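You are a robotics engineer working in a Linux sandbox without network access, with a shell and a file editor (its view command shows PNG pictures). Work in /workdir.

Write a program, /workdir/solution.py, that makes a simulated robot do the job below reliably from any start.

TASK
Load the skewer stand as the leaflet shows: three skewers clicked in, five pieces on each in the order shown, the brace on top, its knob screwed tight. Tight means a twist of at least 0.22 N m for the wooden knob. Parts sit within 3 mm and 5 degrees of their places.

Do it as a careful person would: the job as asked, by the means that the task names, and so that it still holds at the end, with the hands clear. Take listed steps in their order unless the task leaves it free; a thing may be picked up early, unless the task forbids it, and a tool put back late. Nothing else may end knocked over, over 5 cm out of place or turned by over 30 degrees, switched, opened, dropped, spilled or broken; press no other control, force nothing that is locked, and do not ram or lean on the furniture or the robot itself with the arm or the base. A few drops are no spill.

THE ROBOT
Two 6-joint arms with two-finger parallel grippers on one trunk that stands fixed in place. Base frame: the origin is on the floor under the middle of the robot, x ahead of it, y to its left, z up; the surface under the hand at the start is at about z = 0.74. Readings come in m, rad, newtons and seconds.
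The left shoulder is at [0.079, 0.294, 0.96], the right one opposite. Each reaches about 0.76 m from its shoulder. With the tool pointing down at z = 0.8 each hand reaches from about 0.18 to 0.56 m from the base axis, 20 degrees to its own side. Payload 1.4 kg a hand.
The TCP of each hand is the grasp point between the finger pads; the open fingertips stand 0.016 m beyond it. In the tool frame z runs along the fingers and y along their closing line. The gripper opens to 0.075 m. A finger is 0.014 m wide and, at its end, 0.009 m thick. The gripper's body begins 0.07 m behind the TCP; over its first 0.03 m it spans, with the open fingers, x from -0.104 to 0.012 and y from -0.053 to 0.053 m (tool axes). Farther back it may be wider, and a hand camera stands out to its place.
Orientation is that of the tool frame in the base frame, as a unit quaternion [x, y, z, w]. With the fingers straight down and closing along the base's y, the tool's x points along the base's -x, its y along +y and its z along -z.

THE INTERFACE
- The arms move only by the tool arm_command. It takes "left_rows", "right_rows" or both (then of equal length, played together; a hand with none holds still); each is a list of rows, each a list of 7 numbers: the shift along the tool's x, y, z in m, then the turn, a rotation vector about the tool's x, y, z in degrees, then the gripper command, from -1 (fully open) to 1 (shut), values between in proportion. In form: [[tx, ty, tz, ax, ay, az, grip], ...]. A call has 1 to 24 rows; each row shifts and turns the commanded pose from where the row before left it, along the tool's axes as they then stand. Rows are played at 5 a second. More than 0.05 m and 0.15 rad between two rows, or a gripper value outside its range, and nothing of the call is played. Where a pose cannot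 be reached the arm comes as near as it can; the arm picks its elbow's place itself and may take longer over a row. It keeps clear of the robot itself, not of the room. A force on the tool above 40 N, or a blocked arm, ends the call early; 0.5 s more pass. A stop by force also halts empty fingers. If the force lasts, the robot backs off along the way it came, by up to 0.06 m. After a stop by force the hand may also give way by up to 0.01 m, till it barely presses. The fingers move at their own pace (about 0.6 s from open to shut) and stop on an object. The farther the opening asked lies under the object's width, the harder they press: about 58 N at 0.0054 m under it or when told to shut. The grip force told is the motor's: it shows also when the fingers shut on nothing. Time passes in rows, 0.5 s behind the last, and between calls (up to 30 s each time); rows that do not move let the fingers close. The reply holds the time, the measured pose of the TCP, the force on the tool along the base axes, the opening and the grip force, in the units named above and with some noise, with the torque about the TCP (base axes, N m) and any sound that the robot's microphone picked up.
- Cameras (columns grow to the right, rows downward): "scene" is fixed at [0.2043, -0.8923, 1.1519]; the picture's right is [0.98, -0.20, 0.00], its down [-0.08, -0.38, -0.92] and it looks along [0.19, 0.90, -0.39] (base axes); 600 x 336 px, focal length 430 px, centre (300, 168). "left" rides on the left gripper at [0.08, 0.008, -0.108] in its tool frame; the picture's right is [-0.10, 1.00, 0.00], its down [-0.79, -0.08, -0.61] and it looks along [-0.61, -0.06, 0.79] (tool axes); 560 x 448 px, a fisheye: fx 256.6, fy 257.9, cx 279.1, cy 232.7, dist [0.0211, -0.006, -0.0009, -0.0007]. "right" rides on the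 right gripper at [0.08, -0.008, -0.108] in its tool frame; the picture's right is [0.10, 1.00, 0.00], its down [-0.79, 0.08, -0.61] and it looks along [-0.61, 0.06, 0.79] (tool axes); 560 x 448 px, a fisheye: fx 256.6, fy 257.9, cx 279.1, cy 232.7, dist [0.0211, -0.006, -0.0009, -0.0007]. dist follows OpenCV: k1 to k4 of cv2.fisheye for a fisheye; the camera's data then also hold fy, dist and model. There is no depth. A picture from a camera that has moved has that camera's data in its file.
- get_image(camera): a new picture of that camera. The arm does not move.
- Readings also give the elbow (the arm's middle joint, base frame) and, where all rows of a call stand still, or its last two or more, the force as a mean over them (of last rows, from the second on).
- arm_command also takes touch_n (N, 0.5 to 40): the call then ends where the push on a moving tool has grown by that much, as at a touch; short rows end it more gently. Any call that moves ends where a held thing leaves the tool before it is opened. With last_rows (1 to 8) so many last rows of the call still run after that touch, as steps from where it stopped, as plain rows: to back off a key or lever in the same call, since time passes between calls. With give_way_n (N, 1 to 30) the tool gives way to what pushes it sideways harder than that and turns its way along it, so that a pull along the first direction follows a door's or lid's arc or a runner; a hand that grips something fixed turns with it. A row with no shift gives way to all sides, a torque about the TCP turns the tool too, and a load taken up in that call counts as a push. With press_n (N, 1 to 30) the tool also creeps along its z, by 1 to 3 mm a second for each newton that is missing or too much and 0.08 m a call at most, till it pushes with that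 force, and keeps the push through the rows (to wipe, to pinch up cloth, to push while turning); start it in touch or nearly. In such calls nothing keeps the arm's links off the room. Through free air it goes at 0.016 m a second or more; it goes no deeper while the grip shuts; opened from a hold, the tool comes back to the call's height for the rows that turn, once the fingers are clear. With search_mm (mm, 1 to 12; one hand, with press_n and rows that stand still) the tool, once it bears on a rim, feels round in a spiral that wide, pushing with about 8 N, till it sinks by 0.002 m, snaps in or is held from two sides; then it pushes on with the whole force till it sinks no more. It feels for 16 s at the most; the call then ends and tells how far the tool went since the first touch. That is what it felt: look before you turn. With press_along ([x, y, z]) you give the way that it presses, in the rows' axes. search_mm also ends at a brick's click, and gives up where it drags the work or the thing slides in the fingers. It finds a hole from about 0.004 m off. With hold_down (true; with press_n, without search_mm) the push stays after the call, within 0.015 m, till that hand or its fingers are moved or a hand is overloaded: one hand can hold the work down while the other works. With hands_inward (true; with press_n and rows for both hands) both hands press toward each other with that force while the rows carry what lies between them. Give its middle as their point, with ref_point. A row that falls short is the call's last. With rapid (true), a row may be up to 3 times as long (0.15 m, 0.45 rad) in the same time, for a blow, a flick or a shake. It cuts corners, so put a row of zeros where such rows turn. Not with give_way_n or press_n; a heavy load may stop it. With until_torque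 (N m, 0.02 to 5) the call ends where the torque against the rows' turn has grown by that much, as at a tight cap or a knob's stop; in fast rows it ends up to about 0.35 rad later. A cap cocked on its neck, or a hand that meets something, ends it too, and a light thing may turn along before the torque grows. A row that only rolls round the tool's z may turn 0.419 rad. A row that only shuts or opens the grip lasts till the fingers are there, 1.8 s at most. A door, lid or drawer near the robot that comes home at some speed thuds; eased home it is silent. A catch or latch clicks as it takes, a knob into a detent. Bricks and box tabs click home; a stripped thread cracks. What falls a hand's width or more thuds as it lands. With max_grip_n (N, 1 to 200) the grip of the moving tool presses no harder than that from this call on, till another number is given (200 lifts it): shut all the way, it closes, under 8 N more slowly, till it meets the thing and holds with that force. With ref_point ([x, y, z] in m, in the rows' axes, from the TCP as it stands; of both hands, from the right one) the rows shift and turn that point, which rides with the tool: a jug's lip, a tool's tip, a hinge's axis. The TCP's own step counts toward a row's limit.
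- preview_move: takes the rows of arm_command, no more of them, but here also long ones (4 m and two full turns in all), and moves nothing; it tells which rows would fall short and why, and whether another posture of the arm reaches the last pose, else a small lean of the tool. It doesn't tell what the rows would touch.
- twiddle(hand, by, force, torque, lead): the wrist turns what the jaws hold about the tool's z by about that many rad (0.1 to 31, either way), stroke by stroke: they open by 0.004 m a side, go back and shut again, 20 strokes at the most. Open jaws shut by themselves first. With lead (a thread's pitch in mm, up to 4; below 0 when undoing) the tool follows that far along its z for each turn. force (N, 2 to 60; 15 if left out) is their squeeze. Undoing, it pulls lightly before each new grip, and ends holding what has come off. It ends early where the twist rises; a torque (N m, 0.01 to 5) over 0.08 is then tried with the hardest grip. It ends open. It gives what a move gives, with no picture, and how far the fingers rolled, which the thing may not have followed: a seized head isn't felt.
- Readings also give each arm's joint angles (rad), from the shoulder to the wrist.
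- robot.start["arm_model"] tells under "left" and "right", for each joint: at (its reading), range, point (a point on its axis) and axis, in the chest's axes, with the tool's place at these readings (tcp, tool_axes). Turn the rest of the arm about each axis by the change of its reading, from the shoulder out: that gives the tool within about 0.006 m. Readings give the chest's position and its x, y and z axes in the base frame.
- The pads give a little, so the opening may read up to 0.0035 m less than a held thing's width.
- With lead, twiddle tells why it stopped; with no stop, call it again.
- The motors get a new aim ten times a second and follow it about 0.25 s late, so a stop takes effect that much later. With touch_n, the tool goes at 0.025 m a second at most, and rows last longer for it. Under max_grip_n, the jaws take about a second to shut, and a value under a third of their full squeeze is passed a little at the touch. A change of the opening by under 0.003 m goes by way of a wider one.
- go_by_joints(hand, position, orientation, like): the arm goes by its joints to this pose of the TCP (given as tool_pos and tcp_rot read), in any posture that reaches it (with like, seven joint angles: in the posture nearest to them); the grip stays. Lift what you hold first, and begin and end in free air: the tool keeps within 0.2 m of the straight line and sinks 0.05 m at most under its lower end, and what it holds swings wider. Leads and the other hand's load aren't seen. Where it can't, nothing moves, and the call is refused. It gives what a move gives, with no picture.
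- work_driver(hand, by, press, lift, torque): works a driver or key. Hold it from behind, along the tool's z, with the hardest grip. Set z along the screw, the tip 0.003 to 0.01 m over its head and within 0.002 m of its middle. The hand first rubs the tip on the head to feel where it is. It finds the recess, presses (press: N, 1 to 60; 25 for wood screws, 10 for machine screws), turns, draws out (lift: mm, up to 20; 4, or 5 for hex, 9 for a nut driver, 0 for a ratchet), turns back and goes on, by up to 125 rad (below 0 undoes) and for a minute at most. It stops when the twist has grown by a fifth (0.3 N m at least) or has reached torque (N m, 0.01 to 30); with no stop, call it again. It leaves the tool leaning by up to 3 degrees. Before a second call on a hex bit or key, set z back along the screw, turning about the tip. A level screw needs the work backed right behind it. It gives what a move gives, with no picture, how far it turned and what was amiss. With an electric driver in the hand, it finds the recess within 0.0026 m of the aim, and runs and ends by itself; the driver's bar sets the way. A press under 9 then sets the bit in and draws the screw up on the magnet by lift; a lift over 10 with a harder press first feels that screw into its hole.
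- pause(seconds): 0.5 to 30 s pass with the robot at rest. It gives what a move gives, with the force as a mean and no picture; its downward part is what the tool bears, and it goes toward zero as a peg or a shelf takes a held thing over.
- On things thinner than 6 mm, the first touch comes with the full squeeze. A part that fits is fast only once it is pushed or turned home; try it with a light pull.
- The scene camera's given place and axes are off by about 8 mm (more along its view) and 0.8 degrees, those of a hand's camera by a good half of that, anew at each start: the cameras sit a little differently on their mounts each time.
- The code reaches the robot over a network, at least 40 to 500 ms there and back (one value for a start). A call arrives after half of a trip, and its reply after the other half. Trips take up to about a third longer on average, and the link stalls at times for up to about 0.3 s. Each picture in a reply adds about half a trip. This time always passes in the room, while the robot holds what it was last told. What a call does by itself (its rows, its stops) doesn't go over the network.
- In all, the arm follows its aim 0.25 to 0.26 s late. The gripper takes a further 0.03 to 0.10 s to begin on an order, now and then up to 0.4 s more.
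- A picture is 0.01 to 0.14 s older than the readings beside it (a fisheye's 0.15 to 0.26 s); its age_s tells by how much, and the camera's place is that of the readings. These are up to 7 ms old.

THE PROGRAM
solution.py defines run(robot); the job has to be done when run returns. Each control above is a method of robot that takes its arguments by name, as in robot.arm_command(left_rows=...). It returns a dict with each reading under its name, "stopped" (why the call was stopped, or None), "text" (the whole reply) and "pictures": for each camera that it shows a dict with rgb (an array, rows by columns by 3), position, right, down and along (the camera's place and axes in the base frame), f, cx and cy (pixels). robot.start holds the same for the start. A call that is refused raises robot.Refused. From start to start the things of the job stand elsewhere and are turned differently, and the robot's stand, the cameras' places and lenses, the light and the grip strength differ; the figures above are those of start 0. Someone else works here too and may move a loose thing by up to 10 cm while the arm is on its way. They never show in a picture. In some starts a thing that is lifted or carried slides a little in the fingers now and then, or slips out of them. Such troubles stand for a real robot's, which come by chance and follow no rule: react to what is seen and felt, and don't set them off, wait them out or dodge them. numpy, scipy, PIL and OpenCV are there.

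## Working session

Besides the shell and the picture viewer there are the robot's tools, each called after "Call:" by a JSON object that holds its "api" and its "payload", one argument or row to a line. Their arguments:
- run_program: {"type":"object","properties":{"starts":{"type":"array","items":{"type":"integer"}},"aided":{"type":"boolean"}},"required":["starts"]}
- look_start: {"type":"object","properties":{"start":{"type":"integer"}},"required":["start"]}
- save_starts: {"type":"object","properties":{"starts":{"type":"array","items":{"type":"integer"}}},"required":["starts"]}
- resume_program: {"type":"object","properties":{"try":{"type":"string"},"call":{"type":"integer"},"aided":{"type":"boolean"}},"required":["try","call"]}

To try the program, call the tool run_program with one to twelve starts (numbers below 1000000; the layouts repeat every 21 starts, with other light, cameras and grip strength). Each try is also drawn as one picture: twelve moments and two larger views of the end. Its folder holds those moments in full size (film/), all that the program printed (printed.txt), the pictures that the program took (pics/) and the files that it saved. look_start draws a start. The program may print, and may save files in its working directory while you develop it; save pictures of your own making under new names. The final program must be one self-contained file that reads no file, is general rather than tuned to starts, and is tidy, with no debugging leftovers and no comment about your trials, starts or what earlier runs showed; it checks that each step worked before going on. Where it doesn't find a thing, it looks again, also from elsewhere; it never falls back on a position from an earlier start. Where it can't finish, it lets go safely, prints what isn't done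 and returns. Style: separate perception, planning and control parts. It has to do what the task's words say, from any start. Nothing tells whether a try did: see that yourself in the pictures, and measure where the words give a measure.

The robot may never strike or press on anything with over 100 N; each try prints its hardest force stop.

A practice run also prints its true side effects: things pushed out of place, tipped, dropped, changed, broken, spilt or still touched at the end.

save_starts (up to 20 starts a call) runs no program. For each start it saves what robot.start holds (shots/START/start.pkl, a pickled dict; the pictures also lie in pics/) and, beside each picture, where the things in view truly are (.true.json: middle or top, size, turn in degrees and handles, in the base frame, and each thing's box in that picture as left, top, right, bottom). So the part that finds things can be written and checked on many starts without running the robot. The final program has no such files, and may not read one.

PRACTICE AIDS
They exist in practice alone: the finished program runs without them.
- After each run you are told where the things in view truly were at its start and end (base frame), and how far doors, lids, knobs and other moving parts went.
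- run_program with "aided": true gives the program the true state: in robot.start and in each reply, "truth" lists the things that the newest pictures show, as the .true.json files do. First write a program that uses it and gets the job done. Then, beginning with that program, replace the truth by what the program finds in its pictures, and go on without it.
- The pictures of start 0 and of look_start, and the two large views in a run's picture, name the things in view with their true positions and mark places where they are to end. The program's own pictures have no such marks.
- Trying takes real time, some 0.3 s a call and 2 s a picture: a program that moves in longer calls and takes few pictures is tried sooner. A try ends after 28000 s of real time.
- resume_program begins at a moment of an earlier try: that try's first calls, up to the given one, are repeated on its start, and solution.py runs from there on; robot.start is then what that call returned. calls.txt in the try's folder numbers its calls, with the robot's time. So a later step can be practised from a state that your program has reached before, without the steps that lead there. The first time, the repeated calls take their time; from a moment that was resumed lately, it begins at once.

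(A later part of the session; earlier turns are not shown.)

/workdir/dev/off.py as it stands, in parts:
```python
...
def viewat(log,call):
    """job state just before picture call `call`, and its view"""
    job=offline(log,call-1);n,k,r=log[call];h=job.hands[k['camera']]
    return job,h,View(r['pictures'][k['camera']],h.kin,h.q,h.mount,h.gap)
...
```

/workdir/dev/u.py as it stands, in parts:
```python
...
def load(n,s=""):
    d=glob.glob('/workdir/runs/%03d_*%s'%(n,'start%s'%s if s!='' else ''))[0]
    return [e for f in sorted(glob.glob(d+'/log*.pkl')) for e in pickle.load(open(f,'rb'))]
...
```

```bash
cd /workdir; grep -nE "^\[|Setback|survey|search|heard|left the tool" runs/034_start46/printed.txt | tail -22; awk '/knob (left|right)/{c++} c>=1' runs/034_start46/printed.txt | sed -n 1,90p | cut -c1-150
```

```text
265:[292 471s] sausage right [297.15 148.69 752.02] to [ 488.62 -169.33  850.  ] cost 0.64 tilt 18 hold 18
282:[312 506s] sausage left [348.54 289.04 751.06] to [ 394.69 -110.45  850.  ] cost 0.67 tilt 32 hold 32
301:[335 545s] sausage left [486.92 203.42 761.03] to [492.64 -58.55 850.  ] cost 0.79 tilt 38 hold 38
319:[354 574s] pineapple right [331.3  202.35 760.5 ] to [ 488.62 -169.33  871.5 ] cost 0.57 tilt 32 hold 32
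336:[374 610s] pineapple left [525.24 212.25 760.73] to [ 394.69 -110.45  871.5 ] cost 0.58 tilt 32 hold 32
360:[399 646s] pineapple left [477.41 281.67 749.71] to [492.64 -58.55 871.5 ] cost 1.01 tilt 38 hold 38
379:[418 675s] brace right [ 403.73 -390.85  765.06] to [ 458.65 -112.78  895.5 ] cost 0.14 tilt 17 hold 18
403:[446 714s] knob right [ 626.44 -505.95  767.15] to [ 458.65 -112.78  944.  ] cost 0.63 tilt 38 hold 38
441:[484] tighten right angle 2.62 tilt 10 [ 459.58 -113.34  945.39]
443:    > 489 heard: thud
444:Setback with the knob: it doesn't get tight
447:search 521 12 {'skewer': 0, 'onion': 0, 'pork': 0, 'pickle': 0, 'sausage': 0, 'pineapple': 0, 'brace': 0, 'knob': 1}
448:[521 827s] knob left [330.24  20.65 761.37] to [444.88  93.11 769.01] cost 1.48 tilt 28 hold -40
455:[534 877s] knob left [444.88  93.11 769.01] to [444.88  93.11 769.01] cost 1.00 tilt 50 hold -20
464:[548 902s] knob left [444.88  93.11 769.01] to [444.88  93.11 769.01] cost 1.00 tilt 50 hold -20
473:[564 928s] knob left [444.88  93.11 769.01] to [444.88  93.11 769.01] cost 1.58 tilt 32 hold -40
480:[576 953s] knob left [444.88  93.11 769.01] to [444.88  93.11 769.01] cost 1.58 tilt 32 hold -40
488:[592 980s] knob left [444.88  93.11 769.01] to [444.88  93.11 769.01] cost 1.58 tilt 32 hold -40
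495:[607 1006s] knob left [444.88  93.11 769.01] to [444.88  93.11 769.01] cost 1.58 tilt 32 hold -40
502:[621 1030s] knob right [444.88  93.11 769.01] to [ 488.27 -401.73  777.  ] cost 1.01 tilt 34 hold 38
509:[642 1078s] knob right [ 488.27 -401.73  777.  ] to [ 458.91 -112.94  944.  ] cost 0.22 tilt 18 hold 18
533:[670] tighten right angle 2.62 tilt 10 [ 458.02 -114.23  941.98]
[446 714s] knob right [ 626.44 -505.95  767.15] to [ 458.65 -112.78  944.  ] cost 0.63 tilt 38 hold 38
    ways ['0: 0.82', '68: 0.57', '3: 0.32', '31: 0.37']
    examine [-4.45 -0.1  -1.  ] tilt 0 agree 0.82
    at [0.93 2.07 1.36] [-0.38 -1.54 -0.1 ] agree 0.66 short [-0.29  3.15 -0.68]
    gap 33.4 held [ 0.24  0.07 -1.1 ]
    in hand [ 3.13 -0.11 -1.35] [ 0.59 -0.16  6.6 ] agree 0.67
    stand [-2.64  2.38  1.23] [0.38 0.4  0.28] agree 0.56
    miss [ 0.96 17.56] height 22.4 lean 26.6
      aim [ 0.92 -1.57] twist 0.0 height 4.5
      aim [ 1.16 -0.99] twist 0.0 height 7.1
      aim [ 0.97 -0.64] twist 0.0 height 6.3
    in hand [ 2.97 -0.14 -0.95] [-1.05 -0.23  1.8 ] agree 0.69
    stand [-2.45  1.15  0.82] [ 0.31  0.42 -0.14] agree 0.42
    miss [ 1.4  -2.09] height 6.7 lean 1.5
      aim [ 1.4  -2.09] twist 0.0 height 6.7
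      aim [ 3.59 -0.08] twist 0.0 height 2.8
      aim [0.58 0.13] twist 0.0 height 3.6
    in hand [ 2.57 -0.93 -3.  ] [-0.12 -1.4  -3.65] agree 0.56
    stand [-1.78  0.99  0.94] [ 0.25  0.42 -0.14] agree 0.41
    miss [ 0.38 -5.2 ] height 5.6 lean 14.2
      aim [ 4.03 -0.31] twist 0.0 height 8.1
      aim [-2.44  0.21] twist 0.0 height 9.7
      aim [-1.6   0.23] twist 0.0 height 9.4
      aim [0.27 1.07] twist 0.0 height 9.1
    in hand [ 2.37  0.19 -0.15] [-1.18  0.25  3.5 ] agree 0.67
    stand [-2.67  1.68  0.39] [ 0.43  0.51 -0.04] agree 0.50
    miss [0.5  6.13] height 8.9 lean 15.5
      aim [-1.4   1.38] twist 0.0 height 4.3
      aim [ 0.22 -0.12] twist 0.0 height 4.6
    in hand [ 4.35 -0.24 -4.51] [-0.07 12.16  0.56] agree 0.70
    stand [-2.96  1.71  0.43] [ 0.36  0.59 -0.18] agree 0.40
    miss [-0.71 -6.83] height 7.5 lean 26.4
      aim [ 0.06 -0.52] twist 0.0 height 9.3
    dipped -3.4 off [0.87 1.28] F [-1.9 -0.5  2.8]
    thread: below mouth -3.4 then 1.2 [-1.1 -2.5  0.3]
    stand [ 1.77 -4.5   2.18] [-0.61 -0.19  0.21] agree 0.54
    shows 0.6030767
    stand [-0.3   1.35  1.4 ] [0.54 0.34 0.17] agree 0.52
[484] tighten right angle 2.62 tilt 10 [ 459.58 -113.34  945.39]
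    stroke [ 455.07 -112.39  207.94] F [-0.9 -0.7 -1.3] M [-0.02  0.03 -0.03]
    > 489 heard: thud
Setback with the knob: it doesn't get tight
    follow stand [-0.22  0.31  0.  ] [0.4, 0.27, 0.28, 0.31, 0.39, 0.4, 0.39, 0.3, 0.29, 0.27, 0.27]
    new knob [330.24  20.65 761.37] tilt 65 score 0.76 4
search 521 12 {'skewer': 0, 'onion': 0, 'pork': 0, 'pickle': 0, 'sausage': 0, 'pineapple': 0, 'brace': 0, 'knob': 1}
[521 827s] knob left [330.24  20.65 761.37] to [444.88  93.11 769.01] cost 1.48 tilt 28 hold -40
    ways ['61: 0.92', '64: 0.91', '13: 0.76', '28: 0.82']
    examine [-2.57 -0.01 -0.22] tilt 61 agree 0.92
    at [ 3.38  0.13 -1.87] [ 0.31 -0.59  2.3 ] agree 0.81 short [0.58 1.17 0.12]
    gap 32.0 held [0.61 1.29 0.07]
    in hand [-2.37  0.06  2.2 ] [-1.83  0.3   0.14] agree 0.97
    set down [2.74 0.42 0.37]
[534 877s] knob left [444.88  93.11 769.01] to [444.88  93.11 769.01] cost 1.00 tilt 50 hold -20
    ways ['72: 0.90', '68: 0.89', '17: 0.50', '40: 0.69']
    examine [ 5.23 -3.2   0.34] tilt 72 agree 0.90
    at [1.66 0.02 0.1 ] [ 0.11 -1.07  4.05] agree 0.43 short [ 0.02 -0.49  2.59]
    gap 32.0 held [-0.03 -0.12  2.61]
    in hand [ 0.11 -0.65 -1.3 ] [-0.59 -2.26  5.16] agree 0.75
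    > 545 stopped in row 5 (left hand): the force on the tool changed by as much as was asked; the commanded pose now li
    > 546 stopped in row 2 (left hand): the force on the tool changed by as much as was asked; the commanded pose now li
    set down [-1.7   1.64 11.44]
[548 902s] knob left [444.88  93.11 769.01] to [444.88  93.11 769.01] cost 1.00 tilt 50 hold -20
    ways ['71: 0.92', '71: 0.87', '21: 0.45', '28: 0.56']
    examine [ 5.11 -3.57  0.5 ] tilt 71 agree 0.92
    at [ 0.38 -0.73 -0.2 ] [-0.29 -1.48  1.59] agree 0.74 short [ 0.21 -2.72  0.65]
    gap 33.5 held [ 0.13 -1.06  1.02]
    in hand [ 0.09 -0.69 -2.82] [ 1.21 -1.62  0.88] agree 0.67
    > 561 stopped in row 5 (left hand): the force on the tool changed by as much as was asked; the commanded pose now li
    > 562 stopped in row 2 (left hand): the force on the tool changed by as much as was asked; the commanded pose now li
    set down [-1.53  3.98 10.84]
[564 928s] knob left [444.88  93.11 769.01] to [444.88  93.11 769.01] cost 1.58 tilt 32 hold -40
    ways ['69: 0.96', '71: 0.90', '18: 0.78', '34: 0.86']
    examine [ 0.07 -6.51  0.63] tilt 69 agree 0.96
    at [ 1.53  1.62 -0.62] [0.29 0.38 0.46] agree 0.97 short [0.64 0.66 0.77]
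    gap 33.3 held [0.67 0.65 0.79]
    in hand [-0.09 -1.02  0.52] [-0.66  1.08  0.65] agree 0.97
    set down [ 1.86 -1.77 -0.01]
[576 953s] knob left [444.88  93.11 769.01] to [444.88  93.11 769.01] cost 1.58 tilt 32 hold -40
    ways ['67: 0.99', '67: 0.99', '140: 0.63', '168: 0.49']
    examine [3.25 0.65 0.6 ] tilt 67 agree 0.99
    at [1.41 0.67 0.02] [-0.11 -0.19  0.08] agree 0.98 short [1.07 1.64 3.36]
    gap 32.3 held [1.13 1.17 1.65]
    in hand [-0.4  -0.39 -0.54] [-0.23 -0.69  0.16] agree 0.99
    > 590 stopped in row 5 (left hand): the force on the tool changed by as much as was asked; the commanded pose now li
    set down [-2.21 -0.05 -0.32]
[592 980s] knob left [444.88  93.11 769.01] to [444.88  93.11 769.01] cost 1.58 tilt 32 hold -40
    ways ['69: 0.95', '70: 0.95', '30: 0.73', '18: 0.72']
    examine [-0.74 -0.01  0.7 ] tilt 69 agree 0.95
    at [-1.72 -1.08 -0.75] [ 0.15 -0.11  0.24] agree 0.98 short [ 1.47 -2.28  0.39]
    gap 32.1 held [-1.37 -0.19  1.52]
```

```bash
cd /workdir; cat runs/035_start221/printed.txt | cut -c1-170 | head -90; cat dev/x_pick.py
```

```text
    steady [0.88, 0.84, 0.9, 0.9, 0.93, 0.91, 0.86, 0.88, 0.84, 0.87]
    new pineapple [292.59  79.42 760.63] tilt 0 score 1.14 4
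    new sausage [556.96 149.23 761.94] tilt 0 score 1.14 4
    new pork [498.37 209.68 764.23] tilt 0 score 1.13 4
    new pineapple [645.08 126.52 750.21] tilt 0 score 1.11 4
    new onion [475.76  65.37 758.81] tilt 0 score 1.08 4
    new onion [328.75 292.47 747.66] tilt 0 score 1.05 4
    new sausage [424.05 149.15 761.88] tilt 0 score 1.05 4
    new pork [ 544.13 -113.13  752.78] tilt 0 score 1.04 4
    new pickle [415.19 288.81 748.15] tilt 0 score 1.04 4
    new pork [545.68 306.   752.88] tilt 0 score 1.03 4
    new onion [316.3  200.74 759.91] tilt 0 score 1.00 4
    new pickle [231.9  272.73 749.3 ] tilt 0 score 0.99 4
    new pineapple [233.2  110.22 750.65] tilt 0 score 0.99 4
    new pickle [545.83  16.2  754.1 ] tilt 93 score 0.91 4
    new sausage [632.57 191.49 751.91] tilt 0 score 0.73 4
    new knob [ 599.57 -393.56  766.66] tilt 0 score 0.80 4
survey 24 stand [ 402.69 -125.47  740.  ] {'skewer': 3, 'onion': 3, 'pork': 3, 'pickle': 3, 'sausage': 3, 'pineapple': 3, 'brace': 1, 'knob': 1}
[24] pickle [231.9  272.73 749.3 ] cost 2.41 tilt 30 [-0.08  0.49 -0.87]
    ways ['1: 0.69', '5: 0.19', '9: 0.21', '88: 0.42']
    examine [ 0.51 -3.94 -0.88] tilt 1 agree 0.69
    > 29 stopped in row 4 (left hand): the force on the tool changed by as much as was asked; the commanded pose now li
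    at [-1.01 -1.18 -4.19] [ 0.09 -0.1  -1.58] agree 0.67 short [-3.53 -0.88 10.48]
    at [ 0.06  0.09 -7.25] [ 0.42 -0.2  -1.58] agree 0.69 short [-7.32  0.86  6.14]
Setback the jaws don't get round it
[42] pickle [231.93 268.21 747.95] cost 2.57 tilt 25 [ 0.01 -0.41 -0.91]
    ways ['4: 0.72', '3: 0.70', '5: 0.72', '82: 0.53']
    examine [1.07 3.41 0.84] tilt 4 agree 0.72
    at [-0.67 -0.4   2.1 ] [-1.88  1.    0.87] agree 0.79 short [-2.77  0.06 -0.97]
    gap 28.3 held [ 0.87 -0.18 -1.61]
def main(robot):
    job = Job(robot); job.survey(); scene = job.scene
    thing = min((t for t in scene.loose if t.kind in PIECES), key=lambda t: norm(t.pose.p[:2] - [0.231, 0.273]))
    fake = scene.with_stand_at(scene.stand)
    fake.fitted = [Thing(SKEWER, Pose(a + COLLAR_TOP * UP)) for a in SOCKETS]
    for i in range(2):
        transfer = cheapest(transfers({'left': job.kins['left']}, fake, [thing], open_goals(fake, thing.kind)).values())
        if not transfer: print('none'); break
        print('[%d]' % robot.n, thing.kind.name, thing.pose.p / MM, 'cost %.2f' % transfer.cost, 'tilt %.0f' % (angle_between(transfer.grasp.axis, -UP) / DEG), transfer.grasp.axis)
        try:
            job.pick(job.hands['left'], transfer); break
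        except Setback as e: print('Setback', e)
```

```bash
cd /workdir; ls runs/034_start46/ ; ls runs/034_start46/pics | tail -60 | tr '\n' ' '; cat dev/u.py | head -60; cat dev/t72.py; cat dev/t69.py
```

```text
calls.txt
film.png
printed.txt
solution.py
import pickle,glob,cv2,numpy as np
def load(n,s=""):
    d=glob.glob('/workdir/runs/%03d_*%s'%(n,'start%s'%s if s!='' else ''))[0]
    return [e for f in sorted(glob.glob(d+'/log*.pkl')) for e in pickle.load(open(f,'rb'))]
def pics(log):
    out=[];st=dict(log[0][2])
    for n,k,r in log[1:]:
        if n=='get_image':
            p=dict(r['pictures'][k['camera']]);p['tag']=k.get('tag');p['side']=k['camera'];p['state']=dict(st);p['truth']=r.get('truth');out.append(p)
        elif 'clock' in r: st.update(r)
    return out
def sheet(ims,name,cols=3,labels=None,scale=1):
    ims=[np.ascontiguousarray(i[...,::-1]) for i in ims]
    if scale!=1: ims=[cv2.resize(i,None,fx=scale,fy=scale,interpolation=cv2.INTER_CUBIC if scale>1 else cv2.INTER_AREA) for i in ims]
    H=max(i.shape[0] for i in ims);W=max(i.shape[1] for i in ims)
    ims=[cv2.copyMakeBorder(i,0,H-i.shape[0],0,W-i.shape[1],0) for i in ims]
    if labels:
        for i,l in zip(ims,labels): cv2.putText(i,str(l),(3,16),0,0.55,(0,255,255),1,cv2.LINE_AA)
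    while len(ims)%cols: ims.append(ims[0]*0)
    cv2.imwrite(f'/workdir/v/{name}.png',np.vstack([np.hstack(ims[i:i+cols]) for i in range(0,len(ims),cols)]))
from off import *
import sys
ims=[];lab=[]
for run,s,calls in eval(sys.argv[1]):
    log=load(run,s);P=[i for i,(n,k,r) in enumerate(log) if n=='get_image']
    for c in calls:
        c=min(i for i in P if i>=c)
        job,h,v=viewat(log,c);items=[]
        for t in job.scene.loose:
            if t.kind.skin and norm(t.pose.p-v.pose.p)<0.3: items.append((silhouette(v,t.pose,t.kind.body)[1],(0,255,255)))
        ims.append(draw(v,items,k=1));lab.append('%d %d %s'%(s,c,log[c][1]['tag']))
sheet(ims,'a',3,lab)
# 'at' pictures: overlay of the prior pose (cyan) and the refit
from off import *
import sys
ims=[]
for run,start,cs in eval(sys.argv[1]):
    L=load(run,start)
    for c in cs:
        job,h,v=viewat(L,c);S=job.scene
        t=min(S.loose,key=lambda t:norm(t.pose.p-v.tool.point(ANCHOR)))
        vv=S.past_the_others(v,t);f=refit(vv,t.kind,t.pose,(2,2,2,1.5,1.5,3))
        print(c,t.kind.name,'%.2f'%f.agreement,f.x[:3]/MM,'free %.2f'%sample(vv.free,silhouette(vv,t.pose,t.kind.body)[1]).mean())
        d=copy.copy(v);d.image=v.image*(0.6+0.4*vv.free[...,None])
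        ims.append(draw(d,overlay(vv,f.pose,t.kind.close_up(vv,f.pose)),(280,190,110),2))
sheet(ims,'a',3)ls: cannot access 'runs/034_start46/pics': No such file or directory
```

```bash
cd /workdir; cat dev/m3_view.py
```

```text
# ======================================================================================
# Perception: pictures, outlines and model fitting
# ======================================================================================

IMAGE_RADIUS = 270
ANCHOR = np.array([-1.5, 0, 10]) * MM
FINGER_OUTLINE = np.array([[-31.1, 0.7, -13.4], [-17.9, -0.3, 1.0], [-5.7, -0.7, 12.3], [-4.1, -0.7, 14.0],
                           [4.8, -0.5, 14.0], [6.3, 1.5, 15.6], [5.3, 5.4, -1.3], [5.7, 7.0, -11.6],
                           [5.2, 16.6, -33.7]]) * MM
FINGER_ROOT = np.array([[-75, 0, -52], [5, 0, -45], [5, 28, -55]]) * MM


def sample(image, uv):
    flat = np.asarray(uv, np.float32).reshape(-1, 2)
    pad = -len(flat) % 256
    grid = np.pad(flat, ((0, pad), (0, 0))).reshape(-1, 256, 2)
    values = cv2.remap(image, grid, None, cv2.INTER_LINEAR).reshape((-1,) + image.shape[2:])
    return values[:len(flat)].reshape(np.shape(uv)[:-1] + image.shape[2:])


def blank(mask, rim):
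    rim = rim.round().astype(np.int32)
    cv2.fillPoly(mask, [rim], 0)
    cv2.polylines(mask, [rim], True, 0, 3)


def camera_pose(picture):
    axes = np.transpose([picture["right"], picture["down"], picture["along"]])
    return Pose(picture["position"], nearest_rotation(axes))


class View:
    """One fisheye picture of a hand camera: its optics, its pose and its colour classes."""

    def __init__(self, picture, kin, q, mount, gap):
        self.image = np.asarray(picture["rgb"], np.float32)
        self.focal = np.array([picture["f"], picture["fy"]])
        self.centre = np.array([picture["cx"], picture["cy"]])
        self.bend = np.r_[picture["dist"][::-1], 1.0]
        self.kin, self.q, self.gap = kin, q, gap
        grey = self.image[385:445, 230:330].mean((0, 1))
        level = np.log(cv2.GaussianBlur(self.image, (0, 0), 0.7) + 3) - np.log(grey + 3)
        red, yellow = level[..., 0] - level[..., 1], level[..., 1] - level[..., 2] - 0.02
        self.hue, self.chroma, self.light = np.arctan2(yellow, red) / DEG, np.hypot(red, yellow), level.mean(2)
        self.classes = {}
        self.remount(mount)

    def remount(self, mount):
        self.mount, self.pose = mount, self.kin.true_pose(self.q) @ mount
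        self.free = self._past_the_gripper()

    def _past_the_gripper(self):
        free = np.zeros(self.light.shape, np.uint8)
        cv2.circle(free, tuple(int(c) for c in self.centre), IMAGE_RADIUS, 1, -1)
        free[:3], free[338:] = 0, 0
        for side in (-1, 1):
            finger = (np.vstack([FINGER_OUTLINE, FINGER_ROOT]) + [0, self.gap / 2, 0]) * [1, side, 1]
            blank(free, cv2.convexHull(self.pixels(self.mount.inverse().points(finger)).astype(np.float32)))
        return free.astype(np.float32)

    def without(self, bodies):
        """This view, with whatever the convex bodies cover left out."""
        view = copy.copy(self)
        view.free = self.free.copy()
        for body in bodies:
            rim = silhouette(self, Pose(np.zeros(3)), body)[1]
            if norm(rim - self.centre).min() < IMAGE_RADIUS:
                blank(view.free, rim)
        return view

    @property
    def tool(self):
        return self.pose @ self.mount.inverse()

    def pixels(self, local):
        off_axis = norm(local[..., :2]) + 1e-12
        angle = np.arctan2(off_axis, local[..., 2])
        radius = angle * np.polyval(self.bend, np.minimum(angle, 1.3) ** 2)
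        return local[..., :2] * (radius / off_axis)[..., None] * self.focal + self.centre

    def project(self, points):
        return self.pixels((np.asarray(points) - self.pose.p) @ self.pose.R)

    def rays(self, uv):
        flat = (np.asarray(uv, float) - self.centre) / self.focal
        angle = radius = norm(flat) + 1e-12
        for _ in range(5):
            angle = radius / np.polyval(self.bend, angle ** 2)
        local = np.concatenate([flat * (np.sin(angle) / radius)[..., None], np.cos(angle)[..., None]], -1)
        return local @ self.pose.R.T

    def on_level(self, uv, height):
        """Where the rays through uv meet the level plane at height."""
        rays, eye = self.rays(uv), self.pose.p
        return eye + rays * ((height - eye[2]) / np.minimum(rays[..., 2], -0.02))[..., None]

    def sees(self, points):
        return sample(self.free, self.project(points)) > 0.99

    def at(self, name, points):
        return sample(self.colour(name), self.project(points))

    def colour(self, name):
        """How much each pixel looks like the named material, from 0 to 1."""
        if name not in self.classes:
            self.classes[name] = MATERIALS[name](self).astype(np.float32)
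        return self.classes[name]

    def tinted(self, hues, chromas):
        return ramp(self.hue, *hues[:2]) * ramp(self.hue, *hues[:1:-1]) * ramp(self.chroma, *chromas)

    def skin(self, pixels):
        """The hue and the chroma of the patch that the pixels span, apart from where it is dazzling or glossy."""
        hull = cv2.fillConvexPoly(np.zeros_like(self.free), cv2.convexHull(pixels.astype(np.int32)), 1)
        inside = hull * self.free > 0
        if not inside.any():
            return np.nan, np.nan
        peak = self.image[inside].max(1)
        return np.median(self.hue[inside][peak <= max(250, np.percentile(peak, 15))]), np.percentile(self.chroma[inside], 80)

    def blobs(self, name, least=12):
        """The pixels of each patch of a material."""
        mask = (self.colour(name) * self.free > 0.5).astype(np.uint8)
        count, labels, stats, _ = cv2.connectedComponentsWithStats(mask, connectivity=4)
        return [np.argwhere(labels[y:y + h, x:x + w] == i)[:, ::-1] + [x, y]
                for i, (x, y, w, h, area) in enumerate(stats) if i and area >= least]


def light_wood(view):
    """The wooden board has the table's hue, but is more golden than the table, even in a glare."""
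    wooden = view.tinted((38, 45, 64, 72), (0.1, 0.14))
    golden = np.log(np.maximum(view.chroma * np.sin(view.hue * DEG), 0.01)) + 0.5 * view.light
    return wooden * ramp(golden - np.median(np.r_[golden[wooden * view.free > 0.5], 0]), 0.14, 0.32)


MATERIALS = {
    "onion": lambda v: v.tinted((-80, -60, -8, 4), (0.10, 0.2)),
    "pork": lambda v: v.tinted((-5, 5, 28, 38), (0.12, 0.22)) * ramp(v.chroma, 0.56, 0.44),
    "sausage": lambda v: v.tinted((-5, 5, 30, 40), (0.28, 0.42)),
    "meat": lambda v: v.tinted((-5, 5, 30, 40), (0.06, 0.14)),
    "pickle": lambda v: v.tinted((78, 86, 115, 130), (0.22, 0.42)),
    "pineapple": lambda v: v.tinted((60, 68, 84, 90), (0.3, 0.55)),
    "brass": lambda v: v.tinted((50, 62, 86, 95), (0.3, 0.7)),
    "dark": lambda v: ramp(v.chroma, 0.24, 0.12) * ramp(v.light, 0.55, 0.3),
    "steel": lambda v: ramp(v.chroma, 0.25, 0.13) * ramp(v.light, -0.1, 0.2),
    "white": lambda v: ramp(v.chroma, 0.24, 0.16) * ramp(v.light, 0.6, 0.9),
    "wood": light_wood,
    "table": lambda v: v.tinted((32, 40, 62, 70), (0.14, 0.23)),
    "knob": lambda v: v.tinted((22, 28, 42, 47), (0.3, 0.4)),
    "shade": lambda v: -v.light,
}


def lathe(*profile, corners=36):
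    """Points on a body of revolution given as (radius, height) pairs in mm."""
    circle = heading(np.arange(corners) * 2 * np.pi / corners)
    return np.vstack([radius * circle + height * UP for radius, height in profile]) * MM


def slab(length, width, corner, *profile):
    """Points on a box with rounded corners; profile gives (inset, height) pairs, all in mm."""
    angles = (np.arange(4)[:, None] + np.linspace(0, 1, 7)).ravel() * np.pi / 2
    centres = np.repeat([[1, 1, 0], [-1, 1, 0], [-1, -1, 0], [1, -1, 0]], 7, 0) * [length / 2 - corner,
                                                                                width / 2 - corner, 0]
    return np.vstack([centres + (corner - inset) * heading(angles) + height * UP for inset, height in profile]) * MM


# A convex part of a thing. Only its outline above floor counts; with no material, any edge will do.
Part = collections.namedtuple("Part", "material body floor", defaults=[-1.0])


def silhouette(view, pose, body, spacing=3.0):
    """Evenly spaced points of a convex body on its outline, their pixels and outward normals."""
    eye = pose.inverse() @ view.pose
    sight = body - eye.p
    along = unit(sight.mean(0))
    across = unit(np.cross(along, eye.R[:, 1]))
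    flat = sight @ np.stack([across, np.cross(along, across)], 1) / np.maximum(sight @ along, 1e-3)[:, None]
    first = body[cv2.convexHull((flat * 1000).astype(np.float32), returnPoints=False)[:, 0]]
    loop = np.vstack([first, first[:1]])
    into_camera = eye.inverse()
    run = np.r_[0, np.cumsum(norm(np.diff(view.pixels(into_camera.points(loop)), axis=0)) + 1e-9)]
    at = np.linspace(0, run[-1], int(np.clip(run[-1] / spacing, 16, 140)), endpoint=False) + 1e-3
    points, ahead = (np.stack([np.interp(s, run, c) for c in loop.T], 1) for s in (at, at + 0.01))
    uv = view.pixels(into_camera.points(points))
    normal = unit((view.pixels(into_camera.points(ahead)) - uv)[:, ::-1] * [1, -1])
    return points, uv, normal * np.sign(np.sum(normal * (uv - uv.mean(0))))


def find_edges(view, material, uv, normal, reach):
    """Where the material ends along each normal, to a fraction of a pixel, and whether it does."""
    steps = np.arange(-reach - 3, reach + 3.01, 0.5)
    line = uv[:, None] + normal[:, None] * steps[:, None]
    k = np.arange(6, len(steps) - 6)
    if material:
        total = np.cumsum(np.pad(sample(view.colour(material), line), ((0, 0), (1, 0))), 1)
        drop = (total[:, k] - total[:, k - 6] - total[:, k + 7] + total[:, k + 1]) / 6
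    else:
        level = np.log(sample(view.image, line) + 20)
        drop = np.tanh(2.5 * norm(level[:, k - 2] - level[:, k + 2]))
    best = np.argmax(drop - 0.25 * (steps[k] / reach) ** 2, 1)
    found, offset = drop[np.arange(len(uv)), best] > 0.3, steps[k][best]
    for _ in range(2):
        across = offset[:, None] + np.arange(-3, 3.01, 0.5)
        rgb = sample(view.image, uv[:, None] + normal[:, None] * across[..., None])
        inner, outer = rgb[:, :3].mean(1), rgb[:, -3:].mean(1)
        contrast = np.sum((inner - outer) ** 2, 1) + 1e-6
        share = np.einsum("nsc,nc->ns", rgb[:, 2:-2] - outer[:, None], inner - outer) / contrast[:, None]
        offset = offset + np.clip(np.clip(share, 0, 1).sum(1) * 0.5 - 2.25, -1, 1) * (contrast > 100)
    return uv + normal * offset[:, None], found


def trace(view, pose, parts, reach):
    """Matches a thing's outline to the picture: its points, their edges, normals and which were found."""
    outlines = [silhouette(view, pose, part.body) for part in parts]
    heights = [part.body.mean(0) @ pose.R[2] for part in parts]
    matches = []
    for part, height, (points, uv, normal) in zip(parts, heights, outlines):
        shown = (sample(view.free, uv + 1.5 * normal) > 0.99) & (points[:, 2] > part.floor)
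        for other, above, (_, rim, _) in zip(parts, heights, outlines):
            if other is not part and (above > height or other.material and other.material == part.material):
                rim = rim.astype(np.float32)
                shown &= [cv2.pointPolygonTest(rim, tuple(map(float, p)), False) < 0 for p in uv + 2 * normal]
        edge, found = find_edges(view, part.material, uv, normal, reach)
        matches.append((points[shown], edge[shown], normal[shown], found[shown]))
    return [np.concatenate(column) for column in zip(*matches)]


def descend(misses, x, reach, edges):
    """Robust Gauss-Newton steps on x, whose prior is the unit normal; the first misses are in pixels."""
    for softness in (reach, reach / 2, reach / 4):
        miss = misses(x)
        slope = np.stack([misses(x + step) - miss for step in np.eye(len(x)) * 1e-4], 1) * 1e4
        weight = np.ones(len(miss))
        weight[:edges] = 1 / (1 + (miss[:edges] / softness) ** 2) / max(0.6, reach / 3) ** 2
        information = slope.T @ (slope * weight[:, None]) + np.eye(len(x))
        x = x - np.linalg.solve(information, slope.T @ (weight * miss) + x)
    return x, information


class Fit:
    """The parameters x of place(x) that lay a thing's outline on its edges in the views.

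    spread is how far x is expected to lie from zero. support counts the outline points that lie on
    edges, agreement is their share of those in sight, and doubt the standard deviation of x.
    """

    def __init__(self, views, parts, place, spread, reaches=(5, 3, 2), start=0.0):
        spread = np.asarray(spread, float)
        scaled = start / spread
        for reach in reaches:
            matches = [trace(view, place(scaled * spread), parts, reach) for view in views]
            found = np.concatenate([match[3] for match in matches])

            def misses(y):
                pose = place(y * spread)
                return np.concatenate([np.sum((view.project(pose.points(points)) - edge) * normal, 1)
                                       for view, (points, edge, normal, _) in zip(views, matches)])[found]

            scaled, information = descend(misses, scaled, reach, found.sum())
        self.x, self.pose = scaled * spread, place(scaled * spread)
        self.support = float(np.sum(np.exp(-(misses(scaled) / 1.2) ** 2)))
        self.agreement = self.support / max(len(found), 12)
        self.doubt = np.sqrt(np.diag(np.linalg.inv(information))) * spread


def fit_pose(views, parts, pose, spread, reaches=(5, 3, 2)):
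    """Fits a thing near pose; spread is (level shift, height, tilt, turn about the vertical)."""
    return Fit(views, parts, pose.nudged, np.array(spread)[[0, 0, 1, 2, 2, 3]], reaches)


def track(view, parts, pose, frame, spread, glossy):
    """Refits a thing close to the camera; spread is how far it may have shifted and turned in frame.

    Its colour tells where it is across the line of sight. Gloss breaks up colours, so its size, which
    tells the distance, is taken from plain edges, and so is the tilt of a glossy thing.
    """
    def place(x):
        return frame @ Pose(x[:3], turn(x[3:])) @ frame.inverse() @ pose

    sight = np.r_[unit(pose.p - view.pose.p) @ frame.R, 0, 0, 0]
    across = np.eye(6) - np.outer(sight, sight)
    rough = Fit([view], parts[:1] + [part for part in parts[1:] if part.material], lambda x: place(across @ x),
                np.r_[[5 * MM] * 3, [0.1 * DEG] * 2 if glossy else spread[3:5], spread[5]], (10, 4))
    fit = Fit([view], [part._replace(material=None) for part in parts], place, spread, (3, 2, 2), across @ rough.x)
    fit.agreement = min(fit.agreement, 2 * rough.agreement)
    return fit


def fit_mount(views):
    """Where the camera truly sits on the hand, from the outline of the open fingers."""
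    counts = [5, 6, 4, 1, 1, 5, 4, 7]
    rim = np.array([(a + (b - a) * (i + 0.5) / n, b - a)
                    for a, b, n in zip(FINGER_OUTLINE, FINGER_OUTLINE[1:], counts) for i in range(n)])
    view, mirror = views[0], np.array([1, -1, 1])
    points = rim[:, 0] + [0, view.gap / 2, 0]
    points = view.mount.inverse().points(np.vstack([points, points * mirror]))
    ahead = points + 0.01 * np.vstack([rim[:, 1], -rim[:, 1] * mirror]) @ view.mount.R
    normal = unit((view.pixels(ahead) - view.pixels(points))[:, ::-1] * [1, -1])
    shifts = np.mgrid[-12:13, -12:13, -21:22:3].reshape(3, -1).T * MM
    uv = view.pixels(points - shifts[:, None])
    score = sum(np.clip(sample(v.light, uv + 1.5 * normal) - sample(v.light, uv - 1.5 * normal), -0.1, 0.3).mean(1)
                for v in views)
    shift = shifts[score.argmax()]
    for reach in (3, 2):
        edges = [find_edges(v, "shade", view.pixels(points - shift), normal, reach) for v in views]
        shift = least_squares(lambda s: np.concatenate([np.sum((view.pixels(points - s) - edge) * normal, 1)[found]
                                                        for edge, found in edges]),
                              shift, loss="cauchy", f_scale=0.5, x_scale=MM).x
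    return Pose(view.mount.point(shift), view.mount.R)
```

```bash
cd /workdir/dev; python t72.py "[('35',221,[0])]" >/dev/null 2>&1; python - <<'E'
from u import *
L=load(35,221)
print([(i,k.get('tag')) for i,(n,k,r) in enumerate(L) if n=='get_image'][12:])
L=load(35,211)
print([(i,k.get('tag')) for i,(n,k,r) in enumerate(L) if n=='get_image'][12:])
E
sed -n 17,60p ../runs/035_start211/printed.txt | cut -c1-150; cat t73.py; cat off.py
```

```text
[(26, 'hover pickle'), (30, 'at pickle'), (34, 'at pickle'), (44, 'hover pickle'), (47, 'at pickle')]
[(26, 'hover onion'), (28, 'hover onion'), (32, 'at onion')]
    new knob [ 556.91 -426.84  766.8 ] tilt 0 score 0.96 4
survey 24 stand [ 362.36 -120.83  740.  ] {'skewer': 3, 'onion': 3, 'pork': 3, 'pickle': 3, 'sausage': 3, 'pineapple': 3, 'brace': 1, 'knob': 1}
[24] onion [229.56 273.77 750.05] cost 2.43 tilt 10 [-0.06  0.16 -0.98]
    ways ['16: 0.64', '9: 0.60', '18: 0.67', '89: 0.64']
    examine [-1.23 -3.81  1.41] tilt 16 agree 0.64
Setback it lies otherwise than it seemed
[26] onion [228.33 269.95 751.45] cost 2.10 tilt 10 [-0.16  0.07 -0.98]
    ways ['21: 0.66', '12: 0.54', '20: 0.61', '83: 0.56']
    examine [-0.74  1.07  0.83] tilt 21 agree 0.66
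    at [0.94 3.77 0.61] [ 2.78 -1.85  3.1 ] agree 0.57 short [ 2.8   5.35 -1.79]
    gap 35.8 held [-0.13  1.08 -1.09]
from off import *
import sys
run,s,a,b=map(int,sys.argv[1:5])
log=load(run,s)
for c in range(a,b+1):
    n,k,r=log[c]
    if 'clock' not in r or n=='get_image': print(c,n,k.get('tag'));continue
    side='left' if 'left_rows' in k else 'right';job=offline(log,c);h=job.hands[side]
    print(c,side,len(k[side+'_rows']),{x:y for x,y in k.items() if x in('touch_n','max_grip_n')},'tip',(h.tool.point([0,0,.015])-TABLE*UP)/MM,'F',r[side+'_contact_force'],'M',r[side+'_moment'],'q',h.q,'gap %.1f'%(h.gap/MM),(r['stopped'] or '')[:30])
# offline job from a log: job=offline(log, call)
from lib import *
exec(compile(open('/workdir/dev/rec.py').read(),'rec.py','exec'))
class Fake:
    def __init__(s,log): s.start=log[0][2]; s.tag=''
def offline(log,call):
    job=Job(Fake(log));readings=job.hands['left'].readings
    for n,k,r in log[1:call+1]:
        if 'clock' in r: readings.update(r)
    restore(job,log[call+1][1]['snap']);return job
def viewat(log,call):
    """job state just before picture call `call`, and its view"""
    job=offline(log,call-1);n,k,r=log[call];h=job.hands[k['camera']]
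    return job,h,View(r['pictures'][k['camera']],h.kin,h.q,h.mount,h.gap)
def tagged(log,word): return [i for i,(n,k,r) in enumerate(log) if n=='get_image' and k.get('tag','').startswith(word)]
np.set_printoptions(suppress=True,precision=3,linewidth=200)
enc,dec=_enc,_dec
def cached(s):
    import pickle
    d,e=pickle.load(open('/workdir/dev/cache/scene_%d.pkl'%s,'rb'));S=Scene.__new__(Scene);S.__dict__={'tried':[],**_dec(d)};S.__dict__.setdefault('table',on_table([S.stand.p[0]+0.12,-0.035]))
    K,M=setup(load(7,0))
    for k in K: K[k].error=e[k]
    return K,S
def survey_views(log):
    first=min(i for i,(n,k,r) in enumerate(log) if k.get('snap') and k['snap']['scene'])
    job=offline(log,first);V=[]
    for c in [i for i,(n,k,r) in enumerate(log) if n=='get_image' and i<first][-12:]:
        n,k,r=log[c];h=job.hands[k['camera']]
        V.append(View(r['pictures'][k['camera']],h.kin,k['snap']['hands'][k['camera']]['q'],h.mount,0.075))
    return job,V
FULL=[(33,46),(33,211),(33,213),(33,218),(31,46),(31,57),(31,62),(20,44),(20,56),(20,53),(18,0),(18,7)]
```

```bash
cd /workdir/dev; python t73.py 35 221 25 36; python t72.py "[(35,221,[26,30,34,44,47]),(35,211,[26])]"
```

```text
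25 left 14 {} tip [235.345 251.126  51.598] F [-0.4, -0.5, 0.7] M [0.04, 0.0, 0.03] q [ 0.754  0.475  2.253  0.796  1.93  -0.663] gap 42.9 
26 get_image hover pickle
27 left 4 {} tip [230.687 263.779  25.429] F [-0.6, -0.1, 0.5] M [0.01, -0.01, 0.03] q [ 0.761  0.527  2.347  0.637  1.96  -0.733] gap 42.9 
28 left 2 {} tip [232.052 263.757  25.567] F [0.4, 0.7, 0.0] M [-0.01, 0.02, 0.0] q [ 0.759  0.525  2.347  0.634  1.963 -0.737] gap 42.9 
29 left 4 {'touch_n': 12} tip [232.333 269.377  18.458] F [-0.3, -0.7, 0.4] M [0.01, -0.01, 0.01] q [ 0.744  0.546  2.365  0.592  1.972 -0.757] gap 42.9 stopped in row 4 (left hand): 
30 get_image at pickle
31 left 3 {} tip [233.778 262.571  25.707] F [0.8, 0.0, -1.1] M [0.02, 0.01, 0.02] q [ 0.766  0.513  2.358  0.618  1.969 -0.75 ] gap 42.9 
32 left 2 {} tip [230.948 264.446  26.606] F [0.1, -1.0, -0.2] M [-0.02, -0.03, -0.02] q [ 0.766  0.513  2.361  0.627  1.967 -0.742] gap 42.9 
33 left 4 {'touch_n': 12} tip [230.744 277.842  17.701] F [-1.7, -2.8, 7.6] M [-0.19, -0.19, -0.11] q [ 0.742  0.546  2.398  0.562  2.002 -0.763] gap 43.1 
34 get_image at pickle
35 left 2 {} tip [231.652 277.538  17.105] F [-2.0, -1.9, 8.5] M [-0.33, -0.26, -0.07] q [ 0.74   0.546  2.398  0.557  2.002 -0.766] gap 42.6 
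36 left 2 {} tip [231.767 277.097  16.694] F [-2.0, -2.0, 10.0] M [-0.31, -0.27, -0.09] q [ 0.74   0.546  2.398  0.555  2.    -0.768] gap 42.6 
```

View /workdir/v/a.png

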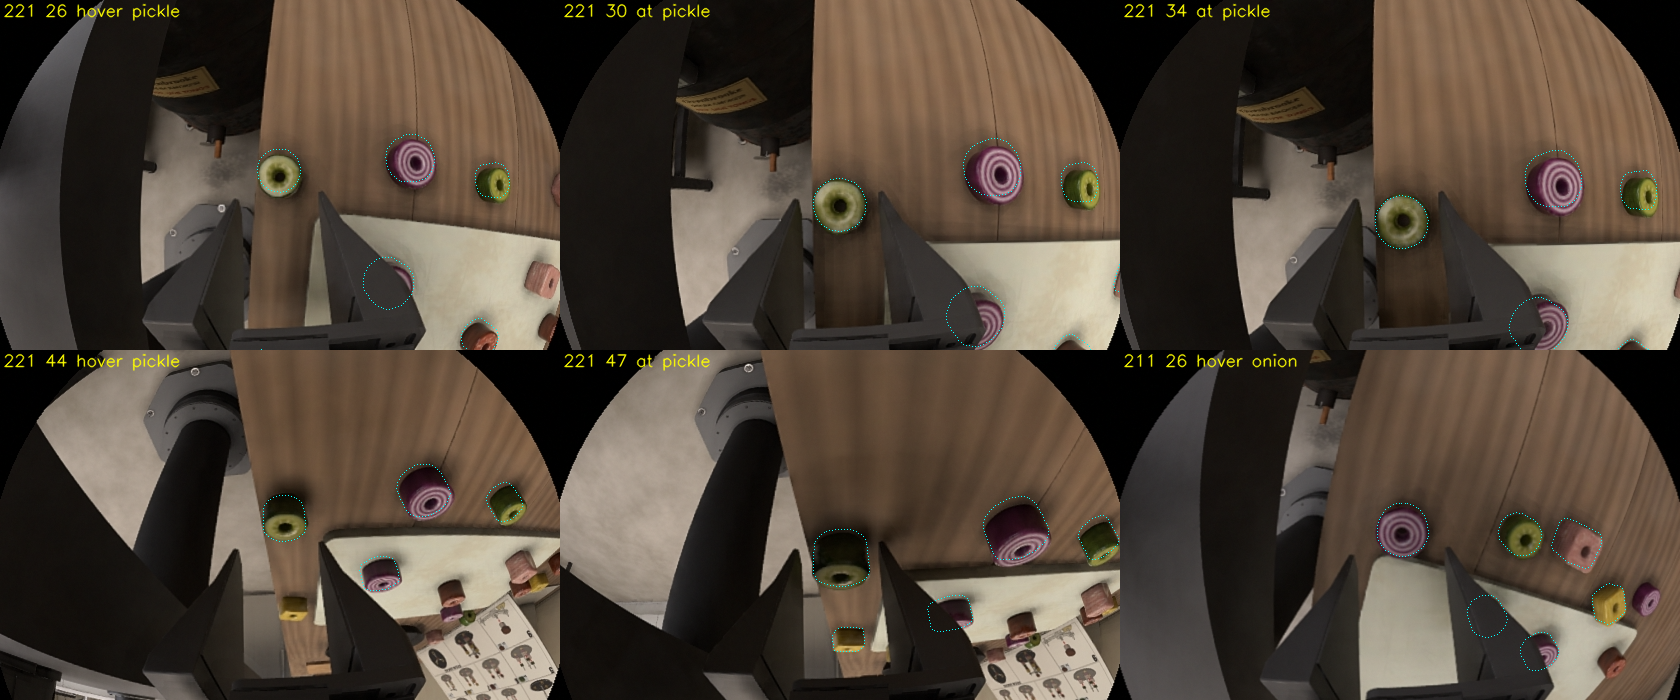

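```bash
cd /workdir/dev; cat > t79.py <<'E'
from off import *
import sys
run,s=int(sys.argv[1]),int(sys.argv[2]);L=load(run,s)
for c in map(int,sys.argv[3:]):
    job,h,v=viewat(L,c);T=L[c][2]['truth']
    if c==int(sys.argv[3]): print(T if isinstance(T,str) else str(T)[:1500])
E
python t79.py 35 221 34
```

```text
[{'name': 'skewer stand', 'centre': [0.415, -0.12, 0.831], 'size': [0.216, 0.211, 0.182], 'yaw': -90.0, 'tilt': 0, 'foot_top_z': [0.74, 0.922]}, {'name': 'three-armed brace', 'centre': [0.355, -0.412, 0.773], 'size': [0.131, 0.116, 0.014], 'yaw': -86.0, 'tilt': 0, 'foot_top_z': [0.766, 0.78]}, {'name': 'red onion piece', 'centre': [0.328, 0.212, 0.759], 'size': [0.035, 0.035, 0.018], 'yaw': -96.0, 'tilt': 0, 'foot_top_z': [0.75, 0.768]}, {'name': 'red onion piece', 'centre': [0.34, 0.297, 0.749], 'size': [0.035, 0.035, 0.018], 'yaw': 28.0, 'tilt': 0, 'foot_top_z': [0.74, 0.758]}, {'name': 'red onion piece', 'centre': [0.485, 0.074, 0.759], 'size': [0.035, 0.035, 0.018], 'yaw': -158.0, 'tilt': 0, 'foot_top_z': [0.75, 0.768]}, {'name': 'pork cube', 'centre': [0.555, 0.311, 0.753], 'size': [0.03, 0.03, 0.027], 'yaw': -125.0, 'tilt': 0, 'foot_top_z': [0.74, 0.767]}, {'name': 'pork cube', 'centre': [0.511, 0.217, 0.763], 'size': [0.03, 0.03, 0.027], 'yaw': -105.0, 'tilt': 0, 'foot_top_z': [0.75, 0.777]}, {'name': 'pork cube', 'centre': [0.557, -0.106, 0.753], 'size': [0.03, 0.03, 0.027], 'yaw': 75.0, 'tilt': 0, 'foot_top_z': [0.74, 0.767]}, {'name': 'pickle chunk', 'centre': [0.243, 0.277, 0.749], 'size': [0.029, 0.029, 0.019], 'yaw': -87.0, 'tilt': 0, 'foot_top_z': [0.74, 0.759]}, {'name': 'pickle chunk', 'centre': [0.426, 0.294, 0.749], 'size': [0.029, 0.029, 0.019], 'yaw': -68.0, 'tilt': 0, 'foot_top_z': [0.74, 0.759]}, {'name': 'pickle chunk', 'centre': [0.558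, 0.023, 0.755], 
```

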